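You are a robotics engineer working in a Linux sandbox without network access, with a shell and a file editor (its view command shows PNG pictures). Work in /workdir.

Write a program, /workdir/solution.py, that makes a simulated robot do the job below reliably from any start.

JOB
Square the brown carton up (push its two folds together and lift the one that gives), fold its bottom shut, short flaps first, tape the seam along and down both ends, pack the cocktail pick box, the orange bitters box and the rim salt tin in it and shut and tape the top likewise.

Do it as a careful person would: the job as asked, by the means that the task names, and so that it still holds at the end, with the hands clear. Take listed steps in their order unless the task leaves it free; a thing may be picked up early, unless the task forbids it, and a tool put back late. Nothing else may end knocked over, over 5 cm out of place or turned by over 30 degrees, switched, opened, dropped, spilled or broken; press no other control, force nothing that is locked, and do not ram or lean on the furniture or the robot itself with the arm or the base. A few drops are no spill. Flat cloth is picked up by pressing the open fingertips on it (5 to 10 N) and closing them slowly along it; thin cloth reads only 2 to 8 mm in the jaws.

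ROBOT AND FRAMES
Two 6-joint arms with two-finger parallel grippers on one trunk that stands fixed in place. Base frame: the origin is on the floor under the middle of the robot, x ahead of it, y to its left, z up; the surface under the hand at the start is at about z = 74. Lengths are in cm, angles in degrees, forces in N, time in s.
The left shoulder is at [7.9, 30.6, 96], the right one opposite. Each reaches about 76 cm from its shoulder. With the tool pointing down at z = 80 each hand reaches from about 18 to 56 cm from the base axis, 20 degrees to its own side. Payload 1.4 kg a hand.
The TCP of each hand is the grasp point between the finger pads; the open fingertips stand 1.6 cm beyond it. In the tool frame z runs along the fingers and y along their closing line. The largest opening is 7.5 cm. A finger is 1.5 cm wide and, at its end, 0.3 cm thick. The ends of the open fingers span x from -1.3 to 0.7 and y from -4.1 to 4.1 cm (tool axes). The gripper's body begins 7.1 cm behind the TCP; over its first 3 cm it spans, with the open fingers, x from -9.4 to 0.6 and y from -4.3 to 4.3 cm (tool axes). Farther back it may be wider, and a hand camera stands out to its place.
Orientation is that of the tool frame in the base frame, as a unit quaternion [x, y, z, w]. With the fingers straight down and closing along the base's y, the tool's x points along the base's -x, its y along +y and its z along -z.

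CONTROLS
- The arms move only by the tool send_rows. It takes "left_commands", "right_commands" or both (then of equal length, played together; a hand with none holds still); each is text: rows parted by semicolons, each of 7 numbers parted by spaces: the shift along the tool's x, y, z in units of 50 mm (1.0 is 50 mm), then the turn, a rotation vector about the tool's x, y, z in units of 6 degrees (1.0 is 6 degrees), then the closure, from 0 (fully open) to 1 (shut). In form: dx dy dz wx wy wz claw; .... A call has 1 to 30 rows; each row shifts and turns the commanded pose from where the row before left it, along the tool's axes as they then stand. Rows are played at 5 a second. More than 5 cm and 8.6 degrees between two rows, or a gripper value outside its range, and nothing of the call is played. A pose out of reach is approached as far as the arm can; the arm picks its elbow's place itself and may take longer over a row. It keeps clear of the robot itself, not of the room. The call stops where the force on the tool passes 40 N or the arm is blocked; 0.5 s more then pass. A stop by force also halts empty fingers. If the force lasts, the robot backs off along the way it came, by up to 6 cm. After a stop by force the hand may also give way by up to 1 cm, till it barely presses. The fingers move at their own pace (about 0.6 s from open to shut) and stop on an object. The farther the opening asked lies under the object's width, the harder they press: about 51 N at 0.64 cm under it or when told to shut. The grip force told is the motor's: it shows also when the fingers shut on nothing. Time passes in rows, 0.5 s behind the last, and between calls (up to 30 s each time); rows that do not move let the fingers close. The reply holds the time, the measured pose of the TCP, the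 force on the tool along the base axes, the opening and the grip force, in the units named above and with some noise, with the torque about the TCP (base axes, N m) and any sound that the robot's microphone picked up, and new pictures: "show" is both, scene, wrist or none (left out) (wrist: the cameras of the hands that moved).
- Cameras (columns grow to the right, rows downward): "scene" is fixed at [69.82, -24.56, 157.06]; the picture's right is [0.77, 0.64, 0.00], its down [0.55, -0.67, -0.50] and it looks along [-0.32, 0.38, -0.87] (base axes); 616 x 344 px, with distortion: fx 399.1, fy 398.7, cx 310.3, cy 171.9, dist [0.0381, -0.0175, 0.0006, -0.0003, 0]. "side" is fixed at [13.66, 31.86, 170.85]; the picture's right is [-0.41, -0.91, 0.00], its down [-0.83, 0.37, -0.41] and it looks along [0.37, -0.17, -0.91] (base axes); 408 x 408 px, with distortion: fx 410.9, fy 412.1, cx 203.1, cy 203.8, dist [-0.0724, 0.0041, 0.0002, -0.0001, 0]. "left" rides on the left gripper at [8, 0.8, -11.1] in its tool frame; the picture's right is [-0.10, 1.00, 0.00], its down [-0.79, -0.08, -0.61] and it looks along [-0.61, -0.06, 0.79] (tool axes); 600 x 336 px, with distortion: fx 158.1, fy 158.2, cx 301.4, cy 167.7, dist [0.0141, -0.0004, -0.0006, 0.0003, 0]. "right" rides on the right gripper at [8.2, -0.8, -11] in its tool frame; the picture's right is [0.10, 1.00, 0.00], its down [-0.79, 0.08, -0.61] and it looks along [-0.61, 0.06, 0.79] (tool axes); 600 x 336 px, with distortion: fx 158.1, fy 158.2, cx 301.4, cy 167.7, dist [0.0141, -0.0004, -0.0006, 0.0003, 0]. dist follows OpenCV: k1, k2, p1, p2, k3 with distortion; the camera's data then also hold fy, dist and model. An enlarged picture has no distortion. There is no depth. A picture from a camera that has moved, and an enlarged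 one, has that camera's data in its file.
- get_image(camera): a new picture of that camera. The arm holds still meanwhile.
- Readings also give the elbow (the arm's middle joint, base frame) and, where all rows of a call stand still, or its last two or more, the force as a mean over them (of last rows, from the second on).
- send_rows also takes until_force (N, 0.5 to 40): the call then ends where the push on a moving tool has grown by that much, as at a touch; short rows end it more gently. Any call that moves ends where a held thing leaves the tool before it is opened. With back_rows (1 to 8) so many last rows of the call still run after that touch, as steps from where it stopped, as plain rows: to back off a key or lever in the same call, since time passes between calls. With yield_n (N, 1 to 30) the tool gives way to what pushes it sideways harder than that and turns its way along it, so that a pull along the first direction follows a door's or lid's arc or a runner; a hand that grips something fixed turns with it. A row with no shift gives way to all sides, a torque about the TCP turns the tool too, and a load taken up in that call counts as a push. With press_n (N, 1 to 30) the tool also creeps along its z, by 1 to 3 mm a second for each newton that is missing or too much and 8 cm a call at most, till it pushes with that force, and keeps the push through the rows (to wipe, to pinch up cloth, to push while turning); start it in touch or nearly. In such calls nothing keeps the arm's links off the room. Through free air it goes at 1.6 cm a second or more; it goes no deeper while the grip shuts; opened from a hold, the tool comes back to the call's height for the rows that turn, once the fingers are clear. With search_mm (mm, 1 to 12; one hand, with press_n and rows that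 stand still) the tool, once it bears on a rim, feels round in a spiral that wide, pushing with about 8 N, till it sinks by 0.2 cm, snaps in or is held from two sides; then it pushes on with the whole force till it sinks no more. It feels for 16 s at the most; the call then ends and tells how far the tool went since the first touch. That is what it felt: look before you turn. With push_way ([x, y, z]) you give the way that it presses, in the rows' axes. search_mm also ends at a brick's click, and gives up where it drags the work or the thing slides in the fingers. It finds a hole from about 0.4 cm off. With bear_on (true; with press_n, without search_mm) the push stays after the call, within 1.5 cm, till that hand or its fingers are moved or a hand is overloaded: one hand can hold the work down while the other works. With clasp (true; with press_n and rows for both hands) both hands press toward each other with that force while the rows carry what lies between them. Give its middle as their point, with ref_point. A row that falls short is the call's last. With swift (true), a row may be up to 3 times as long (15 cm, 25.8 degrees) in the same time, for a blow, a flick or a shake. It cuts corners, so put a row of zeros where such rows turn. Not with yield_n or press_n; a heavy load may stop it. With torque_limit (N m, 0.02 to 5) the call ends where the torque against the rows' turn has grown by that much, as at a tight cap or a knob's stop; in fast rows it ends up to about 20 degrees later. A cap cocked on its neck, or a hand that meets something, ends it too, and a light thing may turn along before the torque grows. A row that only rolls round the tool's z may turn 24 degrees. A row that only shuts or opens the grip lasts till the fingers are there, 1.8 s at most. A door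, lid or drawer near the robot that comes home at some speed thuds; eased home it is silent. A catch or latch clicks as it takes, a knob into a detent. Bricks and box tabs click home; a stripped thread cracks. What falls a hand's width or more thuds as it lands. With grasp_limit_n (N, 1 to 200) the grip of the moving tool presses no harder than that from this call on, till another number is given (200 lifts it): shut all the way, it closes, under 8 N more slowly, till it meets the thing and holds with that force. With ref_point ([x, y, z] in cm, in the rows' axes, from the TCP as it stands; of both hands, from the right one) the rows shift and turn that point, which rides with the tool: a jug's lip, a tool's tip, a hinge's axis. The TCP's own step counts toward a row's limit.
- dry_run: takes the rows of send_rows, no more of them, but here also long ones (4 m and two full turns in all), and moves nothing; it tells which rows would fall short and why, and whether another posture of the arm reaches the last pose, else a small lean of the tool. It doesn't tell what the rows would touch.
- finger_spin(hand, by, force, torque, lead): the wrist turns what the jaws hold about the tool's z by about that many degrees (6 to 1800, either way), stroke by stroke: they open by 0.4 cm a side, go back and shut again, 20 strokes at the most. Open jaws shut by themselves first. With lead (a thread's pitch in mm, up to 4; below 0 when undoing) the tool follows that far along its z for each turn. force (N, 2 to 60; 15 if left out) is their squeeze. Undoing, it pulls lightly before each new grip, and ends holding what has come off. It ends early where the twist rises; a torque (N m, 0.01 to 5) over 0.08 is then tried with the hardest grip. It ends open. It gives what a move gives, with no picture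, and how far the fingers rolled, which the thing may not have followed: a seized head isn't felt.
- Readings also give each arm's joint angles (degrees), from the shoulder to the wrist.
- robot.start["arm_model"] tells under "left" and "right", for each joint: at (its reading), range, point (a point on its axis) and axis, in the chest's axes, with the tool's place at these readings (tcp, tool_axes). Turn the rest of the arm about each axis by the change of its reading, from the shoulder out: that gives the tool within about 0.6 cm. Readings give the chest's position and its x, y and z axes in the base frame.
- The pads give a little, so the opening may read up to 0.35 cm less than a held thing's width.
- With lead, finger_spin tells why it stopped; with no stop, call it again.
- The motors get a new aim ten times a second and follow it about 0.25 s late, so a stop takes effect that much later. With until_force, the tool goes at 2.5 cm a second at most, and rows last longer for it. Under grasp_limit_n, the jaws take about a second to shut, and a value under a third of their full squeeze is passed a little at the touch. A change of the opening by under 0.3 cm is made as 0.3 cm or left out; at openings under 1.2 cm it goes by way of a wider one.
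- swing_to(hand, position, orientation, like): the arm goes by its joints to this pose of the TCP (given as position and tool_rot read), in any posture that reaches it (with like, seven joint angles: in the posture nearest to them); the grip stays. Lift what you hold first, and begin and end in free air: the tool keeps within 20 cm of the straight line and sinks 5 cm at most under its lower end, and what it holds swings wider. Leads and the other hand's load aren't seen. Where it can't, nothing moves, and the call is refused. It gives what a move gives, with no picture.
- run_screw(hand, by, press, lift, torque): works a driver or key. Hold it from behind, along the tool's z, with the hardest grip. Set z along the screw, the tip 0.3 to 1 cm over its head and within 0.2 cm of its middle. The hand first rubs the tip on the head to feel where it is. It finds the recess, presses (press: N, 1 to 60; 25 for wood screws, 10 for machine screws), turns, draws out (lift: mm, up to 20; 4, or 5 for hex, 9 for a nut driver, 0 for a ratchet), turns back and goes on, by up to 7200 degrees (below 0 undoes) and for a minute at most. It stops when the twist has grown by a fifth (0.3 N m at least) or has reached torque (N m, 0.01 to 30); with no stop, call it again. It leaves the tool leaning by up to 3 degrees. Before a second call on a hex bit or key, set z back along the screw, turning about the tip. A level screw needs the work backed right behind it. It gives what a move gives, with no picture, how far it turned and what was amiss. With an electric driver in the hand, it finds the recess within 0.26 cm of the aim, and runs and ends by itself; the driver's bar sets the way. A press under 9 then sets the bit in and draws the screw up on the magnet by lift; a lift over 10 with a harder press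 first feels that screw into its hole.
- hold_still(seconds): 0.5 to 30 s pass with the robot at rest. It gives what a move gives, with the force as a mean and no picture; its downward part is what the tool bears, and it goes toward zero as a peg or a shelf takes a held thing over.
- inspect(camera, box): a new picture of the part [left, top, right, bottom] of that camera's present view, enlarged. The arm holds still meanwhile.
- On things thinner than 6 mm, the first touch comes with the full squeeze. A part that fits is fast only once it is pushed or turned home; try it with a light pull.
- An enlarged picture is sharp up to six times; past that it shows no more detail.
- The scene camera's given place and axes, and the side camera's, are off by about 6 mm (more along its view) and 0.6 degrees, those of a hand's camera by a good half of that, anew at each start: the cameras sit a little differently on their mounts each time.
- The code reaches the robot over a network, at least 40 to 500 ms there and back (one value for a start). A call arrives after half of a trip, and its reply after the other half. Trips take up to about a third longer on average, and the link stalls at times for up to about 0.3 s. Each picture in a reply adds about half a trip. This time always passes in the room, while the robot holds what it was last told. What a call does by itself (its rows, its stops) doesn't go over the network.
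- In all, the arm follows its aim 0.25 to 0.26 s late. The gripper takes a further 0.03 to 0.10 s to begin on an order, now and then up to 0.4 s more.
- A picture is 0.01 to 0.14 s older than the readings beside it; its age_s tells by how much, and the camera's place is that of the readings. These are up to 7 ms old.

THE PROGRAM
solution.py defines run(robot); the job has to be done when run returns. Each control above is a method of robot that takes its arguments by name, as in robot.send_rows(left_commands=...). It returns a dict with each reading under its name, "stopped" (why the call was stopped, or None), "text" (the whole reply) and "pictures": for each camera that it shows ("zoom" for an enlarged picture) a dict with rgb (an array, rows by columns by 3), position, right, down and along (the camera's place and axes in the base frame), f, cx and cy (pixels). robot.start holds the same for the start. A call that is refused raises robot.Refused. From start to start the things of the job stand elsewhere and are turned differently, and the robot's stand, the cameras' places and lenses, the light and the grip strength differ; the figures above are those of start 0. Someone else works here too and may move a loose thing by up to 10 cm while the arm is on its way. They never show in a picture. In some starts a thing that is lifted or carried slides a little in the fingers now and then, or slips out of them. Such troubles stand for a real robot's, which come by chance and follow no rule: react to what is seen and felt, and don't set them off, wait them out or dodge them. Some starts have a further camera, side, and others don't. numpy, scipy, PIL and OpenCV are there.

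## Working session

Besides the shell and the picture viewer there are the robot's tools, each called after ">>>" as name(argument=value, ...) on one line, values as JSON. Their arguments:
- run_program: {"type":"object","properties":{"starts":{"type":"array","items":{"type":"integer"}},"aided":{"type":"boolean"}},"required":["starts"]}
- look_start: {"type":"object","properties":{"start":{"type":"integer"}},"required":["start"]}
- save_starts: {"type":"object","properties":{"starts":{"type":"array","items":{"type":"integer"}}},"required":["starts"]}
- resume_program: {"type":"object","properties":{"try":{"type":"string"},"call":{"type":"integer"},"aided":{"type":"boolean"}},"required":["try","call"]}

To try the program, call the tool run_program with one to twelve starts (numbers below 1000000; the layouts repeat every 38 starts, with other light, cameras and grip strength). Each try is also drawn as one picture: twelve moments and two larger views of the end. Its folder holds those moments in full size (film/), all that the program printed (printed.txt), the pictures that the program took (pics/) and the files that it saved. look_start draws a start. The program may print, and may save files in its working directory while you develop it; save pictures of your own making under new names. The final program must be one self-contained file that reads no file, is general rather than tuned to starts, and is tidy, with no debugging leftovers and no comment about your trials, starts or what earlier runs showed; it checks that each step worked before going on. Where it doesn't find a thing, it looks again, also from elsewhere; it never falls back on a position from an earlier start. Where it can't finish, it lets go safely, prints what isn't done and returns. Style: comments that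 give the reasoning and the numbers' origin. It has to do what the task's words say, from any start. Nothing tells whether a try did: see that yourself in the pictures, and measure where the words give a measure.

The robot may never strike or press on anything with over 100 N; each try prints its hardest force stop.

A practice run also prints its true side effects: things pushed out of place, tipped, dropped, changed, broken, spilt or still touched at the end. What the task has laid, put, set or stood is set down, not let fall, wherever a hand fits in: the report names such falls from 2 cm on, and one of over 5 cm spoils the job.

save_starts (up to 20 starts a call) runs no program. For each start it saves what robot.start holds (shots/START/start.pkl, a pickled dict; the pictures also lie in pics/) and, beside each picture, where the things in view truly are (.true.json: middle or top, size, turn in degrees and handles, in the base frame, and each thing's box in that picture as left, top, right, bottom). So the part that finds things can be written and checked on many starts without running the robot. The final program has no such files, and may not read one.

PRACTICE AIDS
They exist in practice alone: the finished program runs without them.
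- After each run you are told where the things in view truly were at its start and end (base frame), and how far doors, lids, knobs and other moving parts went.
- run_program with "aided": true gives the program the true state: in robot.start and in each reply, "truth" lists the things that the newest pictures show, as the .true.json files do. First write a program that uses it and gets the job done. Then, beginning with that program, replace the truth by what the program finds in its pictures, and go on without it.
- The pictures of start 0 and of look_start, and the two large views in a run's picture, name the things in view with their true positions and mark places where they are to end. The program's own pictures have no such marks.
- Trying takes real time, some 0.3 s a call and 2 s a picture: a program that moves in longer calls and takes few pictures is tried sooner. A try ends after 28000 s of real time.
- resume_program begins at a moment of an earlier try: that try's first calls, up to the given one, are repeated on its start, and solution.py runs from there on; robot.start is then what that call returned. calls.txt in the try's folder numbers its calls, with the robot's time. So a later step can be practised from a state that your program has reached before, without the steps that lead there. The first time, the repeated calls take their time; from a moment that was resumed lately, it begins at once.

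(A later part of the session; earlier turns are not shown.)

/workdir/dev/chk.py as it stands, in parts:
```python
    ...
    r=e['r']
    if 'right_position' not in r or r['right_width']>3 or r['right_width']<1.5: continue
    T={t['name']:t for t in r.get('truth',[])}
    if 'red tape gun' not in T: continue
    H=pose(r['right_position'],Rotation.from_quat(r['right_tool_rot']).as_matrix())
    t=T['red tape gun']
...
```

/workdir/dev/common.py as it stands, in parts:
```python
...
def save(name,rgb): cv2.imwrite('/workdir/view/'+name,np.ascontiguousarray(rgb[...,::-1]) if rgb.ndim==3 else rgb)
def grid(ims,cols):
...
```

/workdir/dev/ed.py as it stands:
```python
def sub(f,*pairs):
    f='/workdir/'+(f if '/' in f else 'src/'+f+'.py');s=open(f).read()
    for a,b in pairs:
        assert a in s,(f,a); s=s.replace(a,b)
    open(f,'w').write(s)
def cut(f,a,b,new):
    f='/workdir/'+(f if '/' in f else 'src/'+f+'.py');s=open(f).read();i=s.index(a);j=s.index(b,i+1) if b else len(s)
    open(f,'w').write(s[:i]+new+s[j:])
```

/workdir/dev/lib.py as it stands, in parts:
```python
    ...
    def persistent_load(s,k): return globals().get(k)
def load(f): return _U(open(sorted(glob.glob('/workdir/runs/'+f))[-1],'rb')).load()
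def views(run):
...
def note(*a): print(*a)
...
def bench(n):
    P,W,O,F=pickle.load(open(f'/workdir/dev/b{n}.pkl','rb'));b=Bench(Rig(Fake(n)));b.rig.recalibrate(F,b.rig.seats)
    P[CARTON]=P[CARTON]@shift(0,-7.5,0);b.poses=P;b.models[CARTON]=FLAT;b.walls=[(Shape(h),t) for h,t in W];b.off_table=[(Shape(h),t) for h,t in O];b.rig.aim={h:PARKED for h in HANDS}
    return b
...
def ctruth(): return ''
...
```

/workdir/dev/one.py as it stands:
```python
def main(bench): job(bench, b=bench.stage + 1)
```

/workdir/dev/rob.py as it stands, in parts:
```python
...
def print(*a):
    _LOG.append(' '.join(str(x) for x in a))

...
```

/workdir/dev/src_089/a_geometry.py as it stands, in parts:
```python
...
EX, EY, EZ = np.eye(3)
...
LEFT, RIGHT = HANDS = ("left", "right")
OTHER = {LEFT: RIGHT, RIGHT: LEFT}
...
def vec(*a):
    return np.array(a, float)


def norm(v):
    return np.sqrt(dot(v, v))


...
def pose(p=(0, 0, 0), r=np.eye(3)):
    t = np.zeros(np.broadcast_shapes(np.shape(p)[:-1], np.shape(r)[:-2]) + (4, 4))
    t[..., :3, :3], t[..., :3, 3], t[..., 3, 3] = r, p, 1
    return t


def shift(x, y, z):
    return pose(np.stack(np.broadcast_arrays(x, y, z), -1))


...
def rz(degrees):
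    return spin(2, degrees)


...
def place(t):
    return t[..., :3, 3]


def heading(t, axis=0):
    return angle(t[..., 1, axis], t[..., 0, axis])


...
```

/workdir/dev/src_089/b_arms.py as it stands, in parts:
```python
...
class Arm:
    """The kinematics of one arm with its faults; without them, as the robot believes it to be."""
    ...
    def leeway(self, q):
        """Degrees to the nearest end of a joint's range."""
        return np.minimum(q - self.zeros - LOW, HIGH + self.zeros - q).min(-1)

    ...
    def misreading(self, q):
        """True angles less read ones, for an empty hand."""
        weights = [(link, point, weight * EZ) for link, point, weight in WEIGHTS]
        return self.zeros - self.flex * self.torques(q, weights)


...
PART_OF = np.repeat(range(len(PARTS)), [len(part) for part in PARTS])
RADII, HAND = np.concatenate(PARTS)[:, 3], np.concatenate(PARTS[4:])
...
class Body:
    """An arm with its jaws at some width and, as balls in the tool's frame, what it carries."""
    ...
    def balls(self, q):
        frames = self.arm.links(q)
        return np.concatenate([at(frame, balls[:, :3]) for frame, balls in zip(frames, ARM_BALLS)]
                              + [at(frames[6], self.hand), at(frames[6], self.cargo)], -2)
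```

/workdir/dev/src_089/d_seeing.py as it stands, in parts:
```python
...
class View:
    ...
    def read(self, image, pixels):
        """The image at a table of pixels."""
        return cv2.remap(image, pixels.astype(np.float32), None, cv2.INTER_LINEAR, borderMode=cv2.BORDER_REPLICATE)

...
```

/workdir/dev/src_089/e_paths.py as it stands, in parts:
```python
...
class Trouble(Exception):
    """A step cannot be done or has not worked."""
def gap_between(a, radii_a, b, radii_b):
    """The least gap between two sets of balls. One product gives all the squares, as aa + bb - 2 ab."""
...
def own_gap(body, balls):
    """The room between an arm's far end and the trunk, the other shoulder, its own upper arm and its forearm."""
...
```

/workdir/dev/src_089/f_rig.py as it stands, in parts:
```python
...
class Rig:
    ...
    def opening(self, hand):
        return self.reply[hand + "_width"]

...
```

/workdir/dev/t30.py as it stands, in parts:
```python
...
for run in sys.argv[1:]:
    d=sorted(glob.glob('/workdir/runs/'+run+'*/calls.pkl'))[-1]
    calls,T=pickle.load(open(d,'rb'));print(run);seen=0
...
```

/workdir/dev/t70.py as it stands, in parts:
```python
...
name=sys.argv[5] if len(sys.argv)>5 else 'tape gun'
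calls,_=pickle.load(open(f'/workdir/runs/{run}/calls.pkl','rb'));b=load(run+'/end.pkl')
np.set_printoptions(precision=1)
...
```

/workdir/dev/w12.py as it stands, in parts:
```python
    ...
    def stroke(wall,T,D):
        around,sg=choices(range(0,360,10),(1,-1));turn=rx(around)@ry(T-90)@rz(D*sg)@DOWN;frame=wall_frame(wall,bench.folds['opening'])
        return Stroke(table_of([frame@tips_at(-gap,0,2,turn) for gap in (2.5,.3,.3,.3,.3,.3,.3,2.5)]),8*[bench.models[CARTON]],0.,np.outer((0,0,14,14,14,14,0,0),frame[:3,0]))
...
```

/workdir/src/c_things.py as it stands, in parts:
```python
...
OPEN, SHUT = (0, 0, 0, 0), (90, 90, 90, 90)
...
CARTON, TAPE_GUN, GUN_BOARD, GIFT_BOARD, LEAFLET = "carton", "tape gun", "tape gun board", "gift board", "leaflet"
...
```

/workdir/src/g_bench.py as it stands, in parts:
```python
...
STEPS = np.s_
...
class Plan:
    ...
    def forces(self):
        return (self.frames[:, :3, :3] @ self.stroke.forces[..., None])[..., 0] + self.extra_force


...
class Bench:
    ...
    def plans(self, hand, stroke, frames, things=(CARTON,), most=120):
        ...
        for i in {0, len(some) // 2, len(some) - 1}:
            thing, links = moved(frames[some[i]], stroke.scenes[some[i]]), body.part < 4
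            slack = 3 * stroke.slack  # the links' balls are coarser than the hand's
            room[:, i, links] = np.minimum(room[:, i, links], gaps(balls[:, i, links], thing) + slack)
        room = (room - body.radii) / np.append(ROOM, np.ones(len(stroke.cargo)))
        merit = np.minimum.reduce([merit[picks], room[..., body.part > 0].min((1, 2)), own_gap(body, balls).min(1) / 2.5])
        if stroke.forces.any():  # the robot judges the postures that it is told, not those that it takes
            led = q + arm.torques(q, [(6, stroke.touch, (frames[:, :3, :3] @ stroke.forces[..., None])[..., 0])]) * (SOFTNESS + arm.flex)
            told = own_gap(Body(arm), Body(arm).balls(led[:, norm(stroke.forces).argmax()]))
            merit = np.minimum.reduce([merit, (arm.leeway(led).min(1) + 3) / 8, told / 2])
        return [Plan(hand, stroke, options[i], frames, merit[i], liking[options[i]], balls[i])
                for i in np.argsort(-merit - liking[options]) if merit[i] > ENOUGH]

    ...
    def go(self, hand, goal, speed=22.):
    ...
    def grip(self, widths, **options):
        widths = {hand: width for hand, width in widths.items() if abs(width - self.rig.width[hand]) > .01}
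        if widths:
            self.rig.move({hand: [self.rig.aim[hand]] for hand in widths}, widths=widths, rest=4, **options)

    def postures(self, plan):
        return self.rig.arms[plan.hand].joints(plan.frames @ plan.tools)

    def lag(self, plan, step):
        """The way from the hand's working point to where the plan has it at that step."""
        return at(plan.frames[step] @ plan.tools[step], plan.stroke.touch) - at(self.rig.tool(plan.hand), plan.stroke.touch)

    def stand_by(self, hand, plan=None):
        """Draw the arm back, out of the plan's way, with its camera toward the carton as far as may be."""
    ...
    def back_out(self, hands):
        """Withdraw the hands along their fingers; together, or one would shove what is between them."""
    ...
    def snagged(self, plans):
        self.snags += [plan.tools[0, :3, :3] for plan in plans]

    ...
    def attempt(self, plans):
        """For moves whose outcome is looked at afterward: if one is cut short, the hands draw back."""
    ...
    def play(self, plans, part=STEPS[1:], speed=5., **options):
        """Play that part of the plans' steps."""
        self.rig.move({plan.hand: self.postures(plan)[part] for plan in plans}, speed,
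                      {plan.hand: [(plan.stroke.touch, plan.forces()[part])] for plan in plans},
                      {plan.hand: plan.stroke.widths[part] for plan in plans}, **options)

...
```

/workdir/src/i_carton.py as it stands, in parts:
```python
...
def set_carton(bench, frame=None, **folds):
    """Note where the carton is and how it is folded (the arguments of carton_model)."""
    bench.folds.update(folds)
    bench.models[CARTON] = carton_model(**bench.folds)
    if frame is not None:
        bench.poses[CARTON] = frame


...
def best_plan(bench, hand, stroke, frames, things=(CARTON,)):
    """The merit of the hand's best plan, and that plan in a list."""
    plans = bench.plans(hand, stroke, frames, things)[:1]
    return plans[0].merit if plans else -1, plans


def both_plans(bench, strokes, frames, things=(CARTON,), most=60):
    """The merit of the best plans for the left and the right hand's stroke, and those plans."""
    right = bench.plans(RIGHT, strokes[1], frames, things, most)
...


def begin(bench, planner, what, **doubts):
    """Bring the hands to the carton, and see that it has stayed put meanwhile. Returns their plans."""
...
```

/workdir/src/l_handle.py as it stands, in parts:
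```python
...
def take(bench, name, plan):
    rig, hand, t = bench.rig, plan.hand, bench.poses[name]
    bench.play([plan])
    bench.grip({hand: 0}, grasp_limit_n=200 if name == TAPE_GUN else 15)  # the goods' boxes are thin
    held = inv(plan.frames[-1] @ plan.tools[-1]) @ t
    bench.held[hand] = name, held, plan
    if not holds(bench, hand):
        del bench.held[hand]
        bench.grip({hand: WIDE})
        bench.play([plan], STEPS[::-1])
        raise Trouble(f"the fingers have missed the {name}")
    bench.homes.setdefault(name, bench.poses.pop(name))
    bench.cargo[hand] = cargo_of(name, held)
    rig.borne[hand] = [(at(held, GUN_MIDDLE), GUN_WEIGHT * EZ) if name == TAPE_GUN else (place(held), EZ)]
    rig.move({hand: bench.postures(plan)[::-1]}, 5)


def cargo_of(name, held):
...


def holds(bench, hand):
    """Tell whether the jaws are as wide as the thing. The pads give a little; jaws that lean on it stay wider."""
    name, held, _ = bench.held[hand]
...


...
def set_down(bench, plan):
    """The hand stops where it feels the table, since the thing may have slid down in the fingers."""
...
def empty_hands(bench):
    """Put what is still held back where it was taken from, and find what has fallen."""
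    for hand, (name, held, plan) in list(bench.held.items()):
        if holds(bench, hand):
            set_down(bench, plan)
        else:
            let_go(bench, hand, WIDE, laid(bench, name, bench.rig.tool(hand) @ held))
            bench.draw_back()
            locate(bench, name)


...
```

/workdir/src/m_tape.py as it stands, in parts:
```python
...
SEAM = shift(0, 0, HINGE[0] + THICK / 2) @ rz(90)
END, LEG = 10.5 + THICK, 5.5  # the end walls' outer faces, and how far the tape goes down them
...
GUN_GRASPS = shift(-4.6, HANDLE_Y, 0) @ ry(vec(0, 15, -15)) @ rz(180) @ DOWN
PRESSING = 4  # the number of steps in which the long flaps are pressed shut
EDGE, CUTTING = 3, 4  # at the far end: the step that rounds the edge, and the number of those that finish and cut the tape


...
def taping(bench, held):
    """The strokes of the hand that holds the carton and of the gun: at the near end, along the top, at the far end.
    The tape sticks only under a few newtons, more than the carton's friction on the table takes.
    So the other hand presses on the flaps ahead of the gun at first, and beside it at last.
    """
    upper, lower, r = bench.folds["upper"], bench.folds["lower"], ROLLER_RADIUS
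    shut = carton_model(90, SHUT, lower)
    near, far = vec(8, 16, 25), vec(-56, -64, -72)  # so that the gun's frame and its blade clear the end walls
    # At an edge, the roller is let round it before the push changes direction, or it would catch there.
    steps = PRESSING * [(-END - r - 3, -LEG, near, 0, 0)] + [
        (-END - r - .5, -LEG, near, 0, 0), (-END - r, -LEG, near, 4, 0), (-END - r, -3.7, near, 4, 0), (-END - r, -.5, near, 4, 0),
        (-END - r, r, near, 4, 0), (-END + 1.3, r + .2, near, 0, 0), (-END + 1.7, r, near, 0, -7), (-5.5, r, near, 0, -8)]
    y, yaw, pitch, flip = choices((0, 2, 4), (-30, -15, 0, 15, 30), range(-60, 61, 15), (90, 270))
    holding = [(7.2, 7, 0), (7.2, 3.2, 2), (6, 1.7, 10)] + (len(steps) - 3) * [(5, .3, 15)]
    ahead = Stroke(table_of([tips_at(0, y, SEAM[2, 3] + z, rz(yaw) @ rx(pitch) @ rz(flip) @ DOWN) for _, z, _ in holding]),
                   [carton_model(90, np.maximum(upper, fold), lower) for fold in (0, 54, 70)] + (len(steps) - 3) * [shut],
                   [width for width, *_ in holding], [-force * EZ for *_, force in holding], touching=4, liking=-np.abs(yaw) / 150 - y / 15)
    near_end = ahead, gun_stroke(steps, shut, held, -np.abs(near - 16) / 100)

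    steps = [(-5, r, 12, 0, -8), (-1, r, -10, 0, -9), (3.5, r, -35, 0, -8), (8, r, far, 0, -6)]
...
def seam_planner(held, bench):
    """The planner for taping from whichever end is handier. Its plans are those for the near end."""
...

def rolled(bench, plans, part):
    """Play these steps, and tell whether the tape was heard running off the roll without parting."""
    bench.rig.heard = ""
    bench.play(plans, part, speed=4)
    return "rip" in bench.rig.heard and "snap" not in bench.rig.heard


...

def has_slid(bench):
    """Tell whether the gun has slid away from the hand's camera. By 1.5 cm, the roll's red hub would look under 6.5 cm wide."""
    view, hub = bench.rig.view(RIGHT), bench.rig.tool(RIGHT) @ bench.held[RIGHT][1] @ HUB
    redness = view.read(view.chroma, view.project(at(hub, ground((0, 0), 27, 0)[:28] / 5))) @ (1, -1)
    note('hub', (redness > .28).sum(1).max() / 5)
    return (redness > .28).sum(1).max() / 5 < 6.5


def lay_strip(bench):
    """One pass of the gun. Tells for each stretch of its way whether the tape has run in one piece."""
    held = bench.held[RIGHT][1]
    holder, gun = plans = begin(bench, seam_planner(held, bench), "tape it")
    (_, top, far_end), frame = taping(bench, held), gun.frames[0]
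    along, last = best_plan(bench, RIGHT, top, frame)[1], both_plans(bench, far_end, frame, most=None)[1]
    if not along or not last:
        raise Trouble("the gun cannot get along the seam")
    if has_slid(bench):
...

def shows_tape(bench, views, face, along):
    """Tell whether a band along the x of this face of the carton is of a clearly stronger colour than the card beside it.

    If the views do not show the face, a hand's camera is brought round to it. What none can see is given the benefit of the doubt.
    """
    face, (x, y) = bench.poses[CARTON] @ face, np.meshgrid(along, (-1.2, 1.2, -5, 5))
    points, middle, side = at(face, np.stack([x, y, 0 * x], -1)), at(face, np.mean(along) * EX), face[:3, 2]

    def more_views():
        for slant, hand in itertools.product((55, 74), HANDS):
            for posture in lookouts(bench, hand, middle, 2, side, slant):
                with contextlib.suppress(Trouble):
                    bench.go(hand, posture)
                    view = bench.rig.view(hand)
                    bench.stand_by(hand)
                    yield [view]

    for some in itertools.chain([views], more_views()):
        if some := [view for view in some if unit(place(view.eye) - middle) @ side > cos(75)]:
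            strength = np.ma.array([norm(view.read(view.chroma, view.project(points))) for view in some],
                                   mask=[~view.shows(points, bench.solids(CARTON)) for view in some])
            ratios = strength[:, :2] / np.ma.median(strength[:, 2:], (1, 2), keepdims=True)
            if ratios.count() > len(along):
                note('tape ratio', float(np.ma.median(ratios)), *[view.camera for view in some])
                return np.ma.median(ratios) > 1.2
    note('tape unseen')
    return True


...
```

```bash
cd /workdir/dev; cat > t80.py <<'E'
"""near-leg passes: roll torque, what was heard, true roller gap"""
from lib import *
for run in sorted(sum((glob.glob('/workdir/runs/'+r+'*/calls.pkl') for r in sys.argv[1:]),[])):
    run=run[14:-10];calls,_=pickle.load(open(f'/workdir/runs/{run}/calls.pkl','rb'));C={n:r for n,k,r in calls};st='';k=0
    for line in open(f'/workdir/runs/{run}/log.txt'):
        w=line.split()
        if len(w)>2 and w[1]=='==': st=w[2];k=0
        if len(w)>1 and w[1]=='hub':
            n=int(w[0]);k+=1
            if k>4 or n+4 not in C or 'right_position' not in C[n+4] or norm(vec(*C[n+3]['right_position'])-C[n+2]['right_position'])>5: continue
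            out=[]
            for m in range(n+1,n+5):
                r=C[m];R=Rotation.from_quat(r['right_tool_rot']).as_matrix()
                out.append('%5.2f %-4s'%(vec(*r['right_wrist_torque'])@R[:,2],''.join(x[0] for x in str(r.get('heard','')).replace(',',' ').split())))
            print(run[9:],st,*out)
E
python3 t80.py 089 090 | paste - - | expand -t 56
```

```text
158 s3 -0.03      -0.71 r    -0.62 r     0.52 rr        158 s9  0.04      -0.65 rr   -0.60 r     0.51 rr  
160 s3 -0.14       0.00      -0.05      -0.00           160 s3 -0.11       0.02      -0.03       0.05     
160 s3 -0.17      -0.04      -0.00       0.04           160 s3 -0.13      -0.03       0.02      -0.00     
165 s3  0.02      -0.61 r    -0.68 r     0.53 rr        165 s9  0.05      -0.61 r    -0.64 sr    0.67 rr  
165 s9  0.02      -0.63 rsr  -0.68 r     0.69 rr        166 s3  0.01      -0.80 r    -0.60 r     0.42 rrr 
166 s9  0.02      -0.61 rsrsr -0.64 r     0.52 rr       167 s3  0.04      -0.64 r    -0.62 r     0.54 rr  
167 s9  0.01      -0.69 rsrr -0.64 r     0.62 rr        169 s3  0.06      -0.78 r    -0.55 r     0.37 r   
169 s9  0.02      -0.69 rr   -0.67 r     0.48 rrr       170 s3  0.02      -0.75 r    -0.67 r     0.50 rr  
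170 s9  0.02      -0.64 rsr  -0.73 r     0.57 rr        172 s3  0.03      -0.64 r    -0.54 rr    0.58 r   
172 s9  0.07      -0.64 rsr  -0.58       0.36 rr        172 s9  0.06      -0.60 r    -0.52 r     0.36 rr  
173 s3  0.06      -0.70 r    -0.61 r     0.43 rr        173 s9  0.02      -0.59 rsr  -0.66 r     0.65 rr  
175 s3 -0.01      -0.60 r    -0.69 r     0.63 r         175 s3  0.06      -0.67      -0.60       0.65 rr  
175 s3 -0.02      -0.59 r    -0.62       0.62 srr       175 s3  0.01      -0.61 r    -0.69       0.59 rr  
175 s9 -0.00      -0.69 rsr  -0.63 r     0.72 rr        193 s3  0.03      -0.72 r    -0.69 r     0.55 r   
193 s9  0.00      -0.70 rr   -0.67 r     0.54 rr        216 s3  0.10      -0.68 r    -0.66       0.34 srr 
216 s3  0.08      -0.69 r    -0.61 r     0.34 rr        216 s9  0.04      -0.74 rsr  -0.70 r     0.42 rr  
217 s3  0.04      -0.84      -0.78 rr   -1.11 rr        217 s3  0.01      -0.83 r    -0.79 r     0.50 rrr 
217 s9  0.01      -0.70 rsr  -0.71 r     0.61 rr        218 s3  0.04      -0.75 r    -0.72 r     0.59 rr  
218 s9  0.01      -0.69 rsr  -0.77 r     0.60 rr        219 s3  0.08      -0.67 r    -0.66       0.59 rr  
219 s3  0.05      -0.62 r    -0.67 r     0.61 rr        219 s9  0.02      -0.62 rsrsrr -0.47 rr    0.39 r   
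221 s3  0.03      -0.63 r    -0.65 r     0.62 rr        221 s9  0.08      -0.78 rsr  -0.71 r     0.45 rr  
222 s3  0.06      -0.70 r    -0.65 r     0.54 rr        222 s9  0.01      -0.63 rsr  -0.66       0.55 rrr 
222 s9  0.01      -0.65 rsr  -0.73 r     0.55 rr        223 s3  0.00      -0.60 r    -0.64      -0.58 r   
223 s9  0.03      -0.66 rsr  -0.72 r     0.48 rr        224 s3  0.06      -0.68 r    -0.65 r     0.47 rrr 
224 s9  0.10      -0.71 rsr  -0.72 r     0.50 rr        226 s3  0.05      -0.67 r    -0.71 r     0.39 rr  
226 s9  0.07      -0.55 r    -0.55       0.60 srr       226 s9  0.02      -0.60 rsr  -0.52 r     0.55 rr  
227 s3  0.02      -0.65      -0.76 r     0.69 rr        227 s9  0.04      -0.67 r    -0.55       0.79 srr 
227 s9 -0.01      -0.56 r    -0.57       0.79 srr       227 s9  0.05      -0.53      -0.52       0.70 rr  
227 s9  0.01      -0.48      -0.46      -0.89 rr        
```

```bash
cd /workdir/dev; cat > t81.py <<'E'
from lib import *
for run in sys.argv[1:]:
    b=load(run+'/end.pkl');calls,_=pickle.load(open(f'/workdir/runs/{run}/calls.pkl','rb'))
    for n,k,r in calls:
        t=' '.join(str(v) for a,v in r.items() if v and ('out of reach' in a or a=='stopped'))
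        if 'other arm' in t:
            b.rig.reply=r;B={h:Body(Arm(h),b.rig.opening(h)) for h in HANDS};P={h:B[h].balls(b.rig.read(h)) for h in HANDS}
            d=norm(P[LEFT][:,None]-P[RIGHT])-RADII[:,None]-RADII
            pairs=sorted((round(d[np.ix_(PART_OF==i,PART_OF==j)].min(),1),i,j) for i in range(8) for j in range(8))[:4]
            print(run,n,t[-60:],[tuple(map(float,p)) for p in pairs],np.int32(b.rig.read(LEFT)),np.int32(b.rig.read(RIGHT)))
E
python3 t81.py $(grep -l "other arm" ../runs/08[4-9]*/calls.pkl ../runs/090*/calls.pkl | cut -d/ -f3) | cut -c1-230; ./A 090_start217 655 676 150 | grep -v heard; ./A 090_start219 640 658 150 | grep -v heard
```

```text
086_start126 424 m would meet the other arm; short by 0.4 cm and 1.0 degrees) [(1.5, 5.0, 5.0), (2.2, 4.0, 5.0), (3.0, 2.0, 3.0), (3.0, 7.0, 5.0)] [-16  14 102  47  -7 108] [ 67  54  68 -47  -9 -39]
086_start126 425 m would meet the other arm; short by 0.5 cm and 1.0 degrees) [(1.7, 5.0, 5.0), (2.2, 4.0, 5.0), (3.0, 7.0, 5.0), (3.2, 2.0, 3.0)] [-16  14 101  47  -7 108] [ 68  53  68 -47  -9 -39]
086_start143 665 m would meet the other arm; short by 0.5 cm and 1.0 degrees) [(1.8, 1.0, 3.0), (2.9, 2.0, 3.0), (4.4, 5.0, 5.0), (4.7, 5.0, 2.0)] [-44  32  91  42   6 -18] [ 70  44  88 -42 -66 -25]
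086_start143 666 m would meet the other arm; short by 0.5 cm and 0.0 degrees) [(1.8, 1.0, 3.0), (3.0, 2.0, 3.0), (4.6, 5.0, 5.0), (4.7, 5.0, 2.0)] [-44  32  90  42   6 -18] [ 70  44  88 -42 -66 -25]
090_start217 674 m would meet the other arm; short by 0.4 cm and 2.0 degrees) [(0.6, 1.0, 6.0), (1.6, 1.0, 7.0), (1.7, 1.0, 5.0), (5.5, 1.0, 4.0)] [-43  29 101  33   1 110] [ 81  27 119 -63 -31 -52]
090_start219 657 m would meet the other arm; short by 0.7 cm and 1.0 degrees) [(1.3, 1.0, 3.0), (4.1, 1.0, 2.0), (4.4, 1.0, 4.0), (4.5, 2.0, 3.0)] [-45  35  85  46   5 -46] [ 71  54  69 -35 -70 -53]
658 hub 7.60
673 edge 0 [-1.5 1.4 -2.5]
674 MISHAP Blockedrow 1 row 1: the arm would meet the other arm; short by 0.4 cm and 2.0 degrees drive:807 < move:788 < play:1086 < round_edge:2338 < 
674 MISHAP Troublethe right arm finds no free way go:1013 < set_down:2159 < empty_hands:2174
674 MISHAP Troublethe right arm finds no free way go:1013 < set_down:2159 < empty_hands:2174
674 MISHAP Troublethe right arm finds no free way go:1013 < set_down:2159 < empty_hands:2174
674 MISHAP Troublethe right arm finds no free way go:1013 < set_down:2159 < empty_hands:2174
674 MISHAP Troublethe right arm finds no free way go:1013 < set_down:2159 < empty_hands:2174
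674 GAVE UP tape the top the right arm finds no free way
644 hub 7.60
657 MISHAP Blockedrow 6 row 6: the arm would meet the other arm; short by 0.7 cm and 1.0 degrees drive:807 < move:788 < play:1086 < lay_strip:2384 < t
657 MISHAP Troublethe right arm finds no free way go:1013 < set_down:2159 < empty_hands:2174
657 MISHAP Troublethe right arm finds no free way go:1013 < set_down:2159 < empty_hands:2174
657 MISHAP Troublethe right arm finds no free way go:1013 < set_down:2159 < empty_hands:2174
657 MISHAP Troublethe right arm finds no free way go:1013 < set_down:2159 < empty_hands:2174
657 MISHAP Troublethe right arm finds no free way go:1013 < set_down:2159 < empty_hands:2174
657 GAVE UP tape the top the right arm finds no free way
```

```bash
cd /workdir/dev; cat > t82.py <<'E'
from lib import *
run='090_start220';b=load(run+'/cp_s1*');print({k:(place(t).round(1).tolist(),round(heading(t))) for k,t in b.poses.items() if 'gun' in k or k==CARTON})
for f in sorted(glob.glob(f'/workdir/runs/{run}/cp_*'),key=lambda f:int(f[:-4].split('_')[-1]))[2:]:
    c=load(run+'/'+f.split('/')[-1]);print(f.split('/')[-1][3:-4],place(c.poses[TAPE_GUN]).round(0),round(heading(c.poses[TAPE_GUN])),place(c.poses[CARTON])[:2].round(0),end='; ')
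F=sorted(glob.glob(f'/workdir/runs/{run}/pics/*_side.png'));print(len(F));ims=[]
for f in F[::len(F)//17]:
    im=cv2.imread(f)[...,::-1].copy()[60:360,108:];cv2.putText(im,f.split('/')[-1][:4],(3,15),0,.5,(255,255,0),1);ims.append(im)
save('p.png',grid(ims[:18],6))
E
python3 t82.py
```

```text
{'carton': ([44.4, 2.3, 81.8], -3), 'tape gun': ([48.8, -28.4, 77.8], -9), 'tape gun board': ([48.7, -28.8, 74.4], 170)}
at96_96 [ 49. -28.  78.] -9 [46.  6.]; s2_96 [ 49. -28.  78.] -9 [46.  6.]; at110_110 [ 49. -28.  78.] -9 [45.  6.]; at139_139 [ 49. -28.  78.] -9 [46.  7.]; at171_171 [ 49. -28.  78.] -9 [45.  6.]; at196_196 [ 49. -28.  78.] -9 [45.  6.]; s3_233 [ 49. -28.  78.] -9 [45.  6.]; at253_253 [ 49. -28.  78.] -70 [45.  6.]; s4_324 [ 49. -29.  78.] -69 [45.  6.]; at324_324 [ 49. -29.  78.] -69 [45.  6.]; at353_353 [ 49. -29.  78.] -69 [44.  5.]; at381_381 [ 49. -29.  78.] -69 [44.  5.]; s5_381 [ 49. -29.  78.] -69 [44.  5.]; s6_441 [ 49. -29.  78.] -69 [40.  9.]; at441_441 [ 49. -29.  78.] -69 [40.  9.]; at484_484 [ 49. -29.  78.] -69 [40.  9.]; s7_484 [ 49. -29.  78.] -69 [40.  9.]; at511_511 [ 49. -29.  78.] -69 [40.  9.]; s8_511 [ 49. -29.  78.] -69 [40.  9.]; at535_535 [ 49. -29.  78.] -69 [40.  9.]; at562_562 [ 49. -29.  78.] -69 [39.  9.]; at586_586 [ 49. -29.  78.] -69 [40.  9.]; s9_610 [ 49. -29.  78.] -69 [40.  9.]; at610_610 [ 49. -29.  78.] -69 [40.  9.]; at671_671 [ 49. -29.  78.] -68 [44.  9.]; at700_700 [ 50. -29.  78.] -68 [44.  9.]; 69
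```

View /workdir/view/p.png

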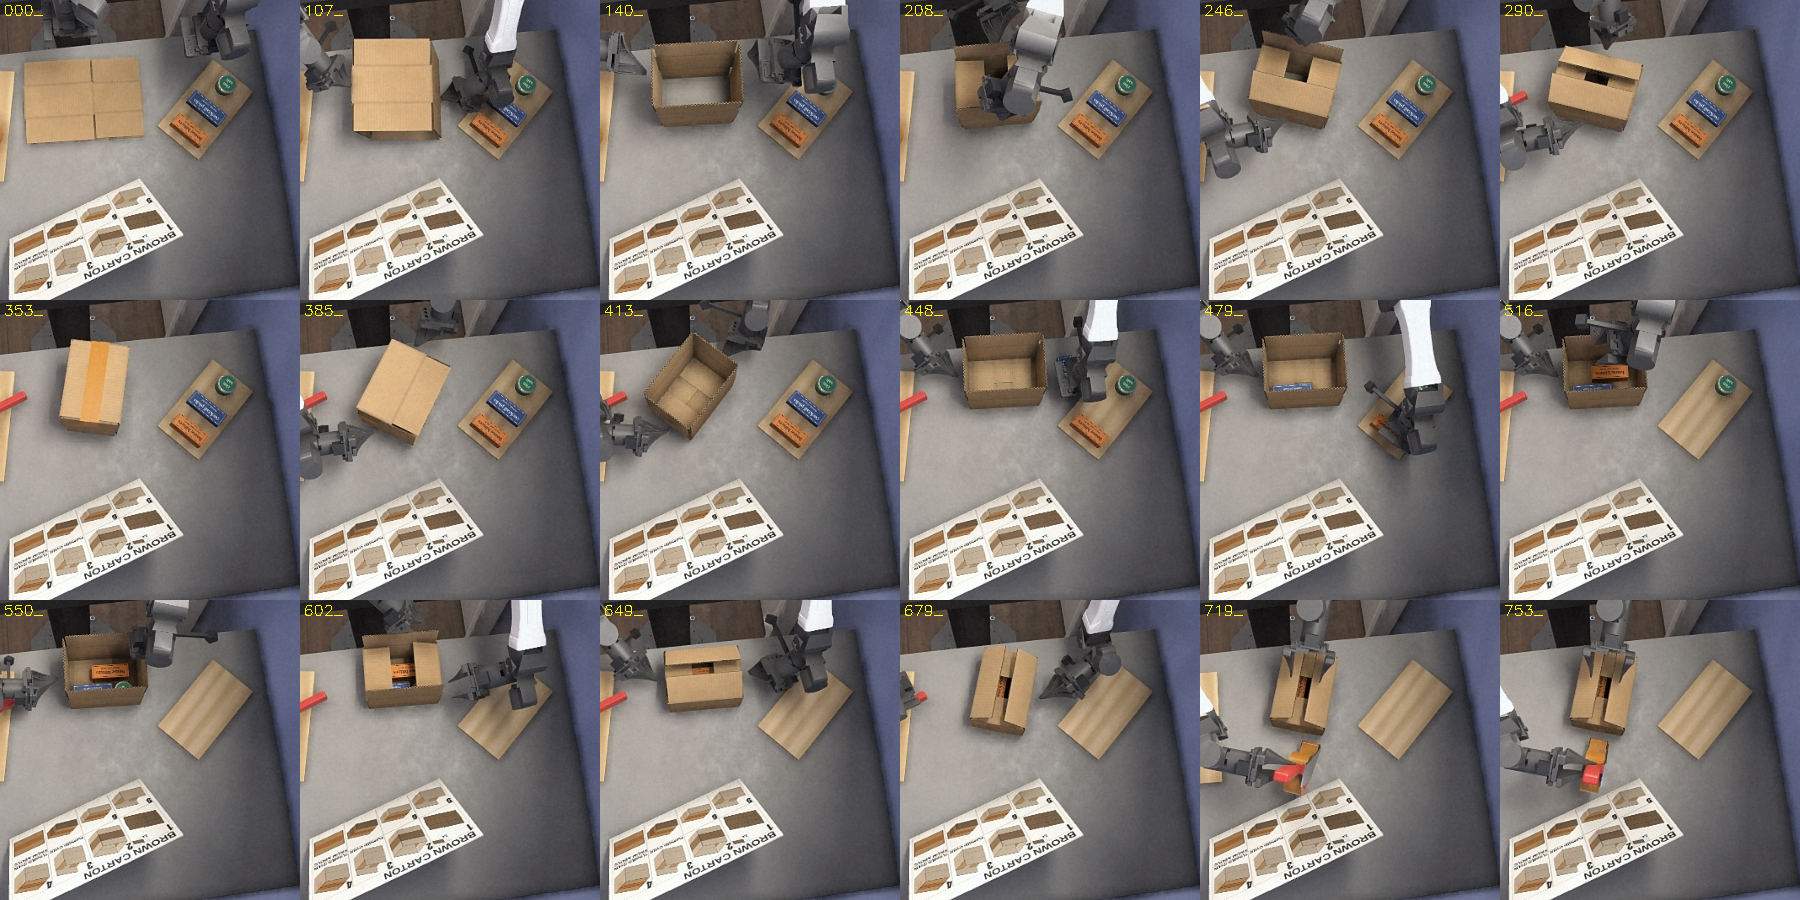

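```bash
cd /workdir/dev; cat > t82.py <<'E'
from lib import *
run='090_start220'
F=sorted(glob.glob(f'/workdir/runs/{run}/pics/*_scene.png')+glob.glob(f'/workdir/runs/{run}/pics/*_right.png'));ims=[]
for f in F:
    if int(f.split('/')[-1][:3])<700: continue
    im=cv2.imread(f)[...,::-1].copy();im=cv2.resize(im[:,:400] if 'scene' in f else im[:,100:500],(330,280));cv2.putText(im,f.split('/')[-1][:4],(3,15),0,.5,(255,255,0),1);ims.append(im)
save('p.png',grid(ims[:20],5))
E
python3 t82.py; sed -n '672,726p' ../runs/090_start220/calls.txt | grep -v get_image | sed 's/ s send_rows//' | tr '\n' ';'
```

```text
672 1303.3;677 1305.1;678 1307.1;679 1308.9;680 1311.1;681 1314.4;682 1321.1;683 1322.1;689 1329.7;690 1333.1;691 1334.3;692 1335.5;693 1336.5;694 1338.1;695 1340.9;696 1344.3;701 1349.6;706 1351.9;711 1353.7;712 1355.7;713 1357.5;714 1359.9;715 1363.2;716 1370.0;717 1371.0;723 1377.3;724 1382.9;725 1384.7;726 1391.0;
```

View /workdir/view/p.png

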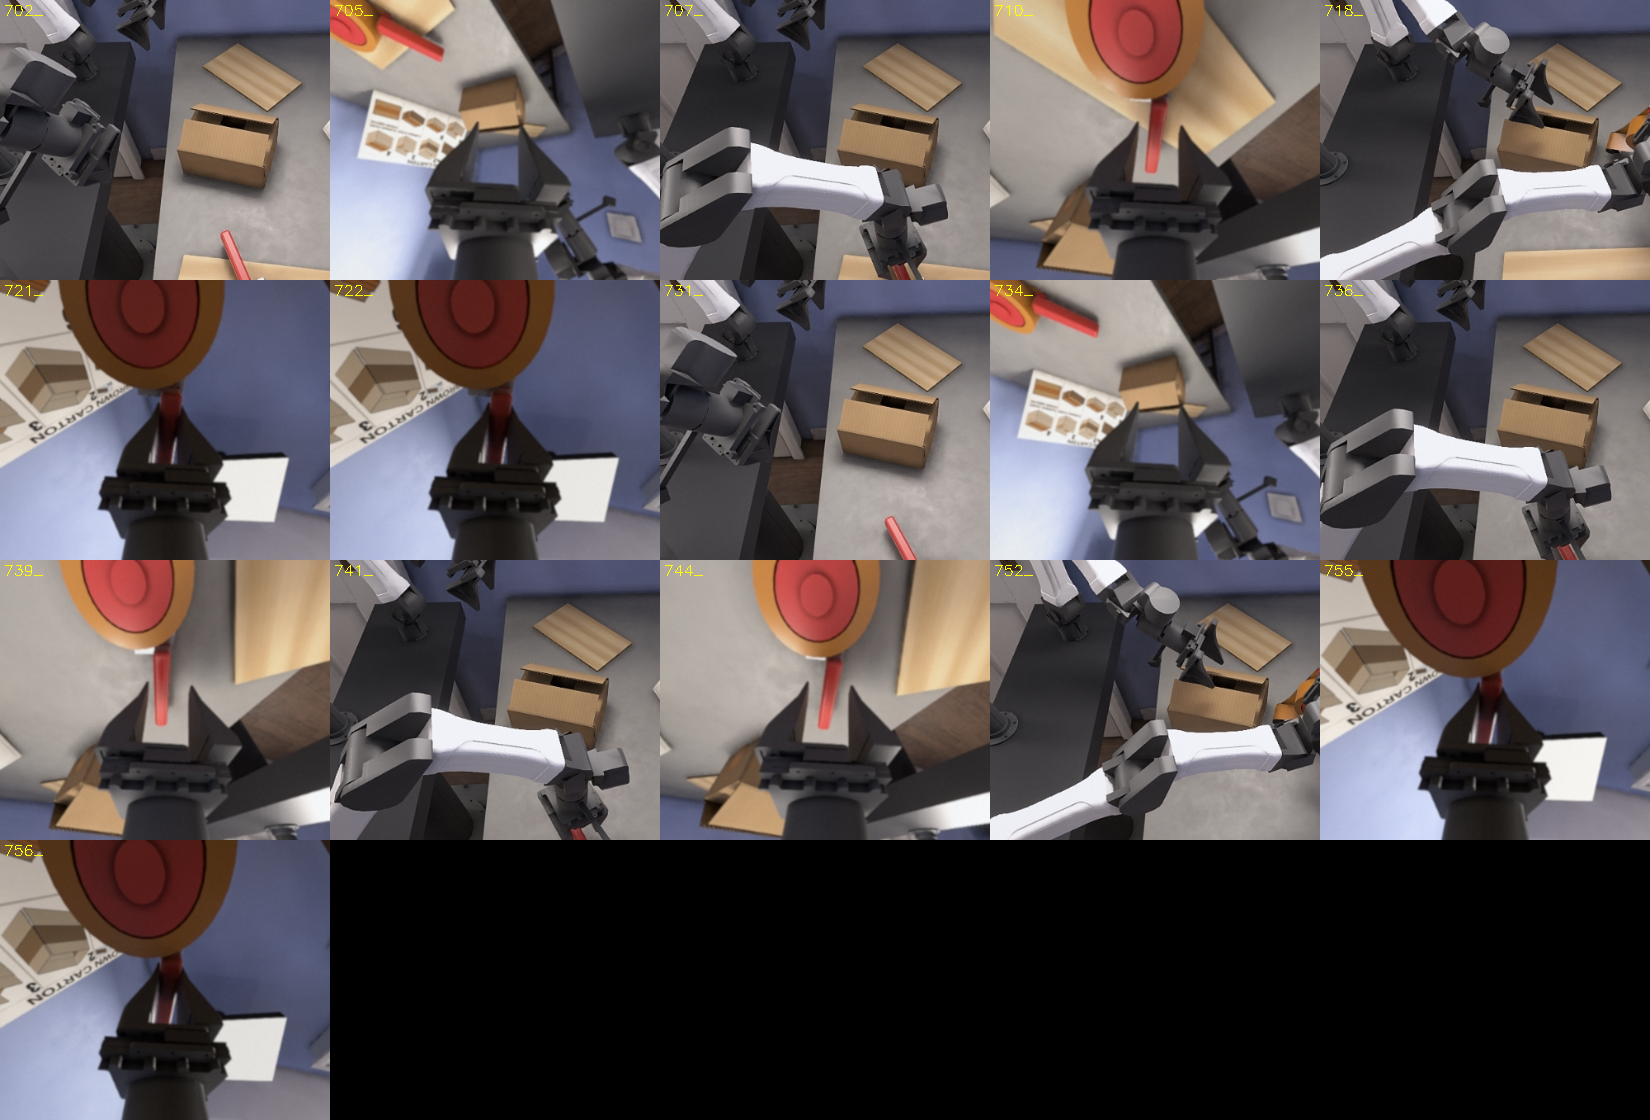

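```bash
cd /workdir/dev; cp -r ../src src_090; cat > e_tmp.py <<'E'
from ed import *
sub('m_tape',("""PRESSING = 4  # the number of steps in which the long flaps are pressed shut
EDGE, CUTTING = 3, 4  # at the far end: the step that rounds the edge, and the number of those that finish and cut the tape
""","""PRESSING, CUTTING = 4, 4  # the number of steps in which the long flaps are pressed shut, and in which the tape is finished and cut
NEAR_EDGE, FAR_EDGE = 8, 3  # the steps that take the roller round the edges
"""),
("(-END - r, -LEG, near, 4, 0), (-END - r, -3.7, near, 4, 0), (-END - r, -.5, near, 4, 0),","(-END - r, -LEG, near, 6, 0), (-END - r, -3.7, near, 6, 1), (-END - r, -.5, near, 6, 1),"),
("(-END - r, r, near, 4, 0), (-END + 1.3","(-END - r, r, near, 4, 1), (-END + 1.3"))
cut('m_tape','def rolled','def has_slid','''def has_run(bench):
    """Tell whether, since this was last asked, the tape was heard running off the roll without parting."""
    heard, bench.rig.heard = bench.rig.heard, ""
    return "rip" in heard and "snap" not in heard


def round_edge(bench, plans, step, way):
    """The tape's pull may hold the roller back at an edge. It is urged on that way until it is round it."""
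    gun = plans[-1]
    for urge in range(6):
        gun.extra_force = urge * (gun.frames[0] @ SEAM)[:3, :3] @ way
        bench.play(plans, STEPS[step - (not urge):step + 1], speed=4)
        note('edge', urge, bench.lag(gun, step))
        if bench.lag(gun, step)[2] * (way[2] - way[0]) < .8:
            break
    gun.extra_force = np.zeros(3)


''')
cut('m_tape','def lay_strip','def shows_tape','''def start_strip(bench, plans):
    """Press the flaps shut, and tape up the near end and on to them. If the tape does not take, both hands draw back."""
    holder, gun = plans
    bench.play(plans, STEPS[:PRESSING], speed=4)
    bench.play(plans, STEPS[PRESSING:NEAR_EDGE - 1], speed=3)
    bench.rig.heard = ""  # the tape parts and starts anew where it leaves the bottom's strip
    bench.play(plans, [NEAR_EDGE - 1], speed=4)
    on_wall = has_run(bench)
    round_edge(bench, plans, NEAR_EDGE, EZ)
    bench.play(plans, STEPS[NEAR_EDGE + 1:], speed=4)
    ran = [on_wall, has_run(bench) and norm(bench.lag(gun, -1)) < 3]
    note(ran, bench.lag(gun, -1), ctruth())
    if not all(ran):
        gun.frames, gun.extra_force = gun.frames @ pose(SEAM[:3, :3] @ (-1, 0, 1.2)), -gun.forces()  # backward, the roller would dig in
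        bench.play([gun], STEPS[::-1])
    bench.play([holder], STEPS[:1])
    return ran


def end_strip(bench, plans):
    """Tape down the far end and cut the tape; without the holding hand, if that is in the way. Tells whether all went well."""
    holder, gun = plans
    bench.grip({LEFT: 0})
    bench.play([gun], STEPS[:1])
    try:
        bench.go(LEFT, bench.postures(holder)[0])
        bench.play(plans, STEPS[:2], speed=4)
        round_edge(bench, plans, FAR_EDGE, EX)
        bench.play(plans, STEPS[FAR_EDGE + 1:-CUTTING], speed=4)
    except Trouble as reason:
        note('UNHELD', reason)
        plans = [gun]
        bench.snagged([holder])
        bench.back_out([LEFT])
        bench.stand_by(LEFT, gun)
        round_edge(bench, plans, FAR_EDGE, EX)
    whole = has_run(bench)
    note(whole, bench.lag(gun, -CUTTING - 1), ctruth())
    with contextlib.suppress(Blocked):  # the robot may leave out the last bit, where the arms are closest
        bench.play(plans, STEPS[-CUTTING:], speed=4)
    with bench.attempt(plans):
        if holder in plans:
            bench.play([holder], STEPS[:1])
        bench.stand_by(LEFT, gun)
    return whole


def lay_strip(bench):
    """One pass of the gun. Tells for each stretch of its way whether the tape has run in one piece."""
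    held = bench.held[RIGHT][1]
    plans = begin(bench, seam_planner(held, bench), "tape it")
    (_, top, far_end), frame = taping(bench, held), plans[0].frames[0]
    along, last = best_plan(bench, RIGHT, top, frame)[1], both_plans(bench, far_end, frame, most=None)[1]
    if not along or not last:
        raise Trouble("the gun cannot get along the seam")
    if has_slid(bench):
        raise Trouble("the gun has slid in the fingers")
    if not all(ran := start_strip(bench, plans)):
        return ran
    set_carton(bench, upper=SHUT)
    bench.stand_by(LEFT, along[0])
    bench.play(along, STEPS[:], speed=4)
    return ran + [has_run(bench), end_strip(bench, last)]


''')
sub('g_bench',("""            told = own_gap(Body(arm), Body(arm).balls(led[:, norm(stroke.forces).argmax()]))
            merit = np.minimum.reduce([merit, (arm.leeway(led).min(1) + 3) / 8, told / 2])
""","""            told = Body(Arm(hand), stroke.widths[some], stroke.cargo).balls(led[:, some] - arm.misreading(q[:, some]))
            hardest = told[:, norm(stroke.forces[some]).argmax(), :len(RADII)]
            merit = np.minimum.reduce([merit, (arm.leeway(led).min(1) + 3) / 8, own_gap(Body(Arm(hand)), hardest) / 2])
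            told[..., len(RADII):, :] = told[..., :1, :]  # of what the hand holds, it knows nothing
            balls = np.hstack([balls, told])
"""))
sub('l_handle',("""    bench.cargo[hand] = cargo_of(name, held)
""","""    bench.cargo[hand] = np.vstack([cargo_of(name, shift(0, 0, slide) @ held) for slide in (0, 3)])  # it may slide that far
"""),("""        if holds(bench, hand):
            set_down(bench, plan)
""","""        if holds(bench, hand):
            with contextlib.suppress(Trouble):
                bench.stand_by(OTHER[hand], plan)
            set_down(bench, plan)
"""))
E
python3 e_tmp.py; ./B full.py; sed -n 20,30p ../src/e_paths.py; grep -n "\.balls\b" ../src/*.py | grep -v "balls(" | cut -c1-170; cat > t83.py <<'E'
from lib import *
for f in sys.argv[1:]:
    b=load(f);held=b.held[RIGHT][1];near,top_,far=taping(b,held)
    for fr in (b.poses[CARTON],b.poses[CARTON]@rz(180)):
        m,p=both_plans(b,far,fr,most=None)
        if p: print(f,m,gap_between(p[0].balls,p[0].radii,p[1].balls,p[1].radii),b.postures(p[0])[-1],seam_planner(held,b)(fr)[0])
E
python3 t83.py 090_start217/end.pkl 090_start219/end.pkl 090_start227/end.pkl
```

```text
def own_gap(body, balls):
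    """The room between an arm's far end and the trunk, the other shoulder, its own upper arm and its forearm."""
    def part(inner, outer):
        mine = (body.part >= inner) & (body.part <= outer)
        return balls[..., mine, :], body.radii[mine]

    far, radii = part(2, 8)
    return np.minimum.reduce([(gaps(far, TRUNK + SHOULDER[OTHER[body.arm.hand]]) - radii).min(-1) - .4, gap_between(*part(0, 1), *part(3, 8)) - 1.6,
                              gap_between(*part(2, 2), *part(5, 8)) + 1.5])


../src/d_seeing.py:21:        self.balls = self.radii = None
../src/d_seeing.py:33:        self.balls, self.radii = balls[away], radii[away] + .3
../src/d_seeing.py:54:        rays, balls = points[seen] - eye, self.balls - eye
../src/g_bench.py:71:        self.liking, self.balls, self.radii = liking, balls, np.append(GUARDED, stroke.cargo[:, 3])
../src/g_bench.py:90:        balls = np.array([other.balls for other in others], np.float32)
../src/g_bench.py:95:            for step, mine in enumerate(plan.balls):
../src/h_survey.py:39:    view.balls = at(flat @ inv(seeming), view.balls)
../src/h_survey.py:44:        view.balls = at(view.eye @ nudge(x) @ inv(view.eye), view.balls)
090_start217/end.pkl 0.5797866582870483 [2.73 2.51 2.45 2.86 2.92 2.85 5.65 3.17 2.86 3.19 6.05 6.72] [ -7.11  31.97 118.58 -15.66 -53.99   7.02] 0.5797866582870483
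090_start227/end.pkl 0.7387987375259399 [2.93 3.48 3.67 4.32 2.92 2.85 6.48 3.98 4.11 4.4  7.08 6.56] [ -8.31  34.87 113.88 -17.6  -51.55   2.91] 0.7387987375259399
```

```bash
cd /workdir/dev; (nohup ./D > /tmp/D.txt 2>&1 &) ; sleep 20; ./B one.py 090_start227 s9
```

```text
/workdir/runs/090_start227/cp_s9_639.pkl
```

>>> resume_program(try="090_start227", call=639, aided=true)

```text
start 227: the program ran to its end; ended at 1728 s after 77 calls; force stops 0; side effects: none; picture: runs/091_start227/film.png
truly, at the start (base frame, cm): brown carton middle [40.3, 11.5, 74.2], turned -85.0 degrees; cocktail pick box middle [54.3, 41.6, 76.0], turned -30.0 degrees; brown carton inside top [35.8, 11.1, 81.8], turned -85.0 degrees; orange bitters box middle [58.8, 49.4, 76.9], turned -30.0 degrees; rim salt tin middle [49.6, 33.6, 76.8], turned -30.0 degrees; brown carton back bottom flap middle [32.7, -4.2, 75.1], turned to 0.0 degrees (shut 90.0, open 0.0); brown carton front bottom flap middle [31.4, 10.7, 74.2], turned to 0.0 degrees (shut 90.0, open 0.0); brown carton left bottom flap middle [31.5, 13.8, 74.8], turned to 0.0 degrees (shut 90.0, open 0.0); brown carton back wall middle [41.5, -3.5, 75.1], turned to 178.0 degrees (shut 90.0, open 0.0); brown carton left wall middle [40.0, 14.5, 74.8], turned to 2.0 degrees (shut 90.0, open 0.0); brown carton back top flap middle [50.4, -2.7, 75.1], turned to 0.0 degrees (shut 90.0, open 0.0); brown carton front top flap middle [49.1, 12.2, 74.2], turned to 0.0 degrees (shut 90.0, open 0.0); brown carton left top flap middle [48.5, 15.2, 74.8], turned to 0.0 degrees (shut 90.0, open 0.0); gift board middle [54.0, 41.2, 74.4], turned -30.0 degrees; red tape gun middle [43.5, -30.8, 77.8], turned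 -15.0 degrees; tape gun board middle [43.8, -31.2, 74.4], turned -105.0 degrees
truly, at the end (base frame, cm): brown carton middle [49.2, 9.4, 79.2], turned -38.0 degrees; brown carton back top flap middle [42.6, -0.1, 84.3], turned to 90.2 degrees (shut 90.0, open 0.0); brown carton left top flap middle [39.4, 7.5, 83.9], turned to 90.0 degrees (shut 90.0, open 0.0); brown carton back wall middle [40.3, -3.1, 79.2], turned to 92.6 degrees (shut 90.0, open 0.0); brown carton left wall middle [36.3, 9.7, 79.2], turned to 87.4 degrees (shut 90.0, open 0.0); brown carton front top flap middle [46.8, 6.4, 84.3], turned to 90.3 degrees (shut 90.0, open 0.0); brown carton right top flap middle [50.0, -1.2, 83.9], turned to 90.1 degrees (shut 90.0, open 0.0); red tape gun middle [43.8, -30.5, 77.8], turned -74.0 degrees; brown carton right wall middle [53.1, -3.4, 79.2], turned to 87.4 degrees (shut 90.0, open 0.0); tape gun board middle [43.8, -31.2, 74.4], turned -105.0 degrees; gift board middle [54.0, 41.2, 74.4], turned -30.0 degrees
truly, parts that move: brown carton back bottom flap turns from 90 (shut) to 0 (open) degrees: 0 at the start, 0 to 90.4 on the way, 90 at the end; brown carton front bottom flap turns from 90 (shut) to 0 (open) degrees: 0 at the start, 0 to 90.4 on the way, 90 at the end; brown carton left bottom flap turns from 90 (shut) to 0 (open) degrees: 0 at the start, 0 to 154.4 on the way, 89.7 at the end; brown carton back wall turns from 90 (shut) to 0 (open) degrees: 178 at the start, 45 to 178 on the way, 92.6 at the end; brown carton left wall turns from 90 (shut) to 0 (open) degrees: 2 at the start, 2 to 135 on the way, 87.4 at the end; brown carton back top flap turns from 90 (shut) to 0 (open) degrees: 0 at the start, -5 to 90.3 on the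 way, 90.2 at the end; brown carton front top flap turns from 90 (shut) to 0 (open) degrees: 0 at the start, 0 to 90.4 on the way, 90.3 at the end; brown carton left top flap turns from 90 (shut) to 0 (open) degrees: 0 at the start, 0 to 117.7 on the way, 90 at the end
```

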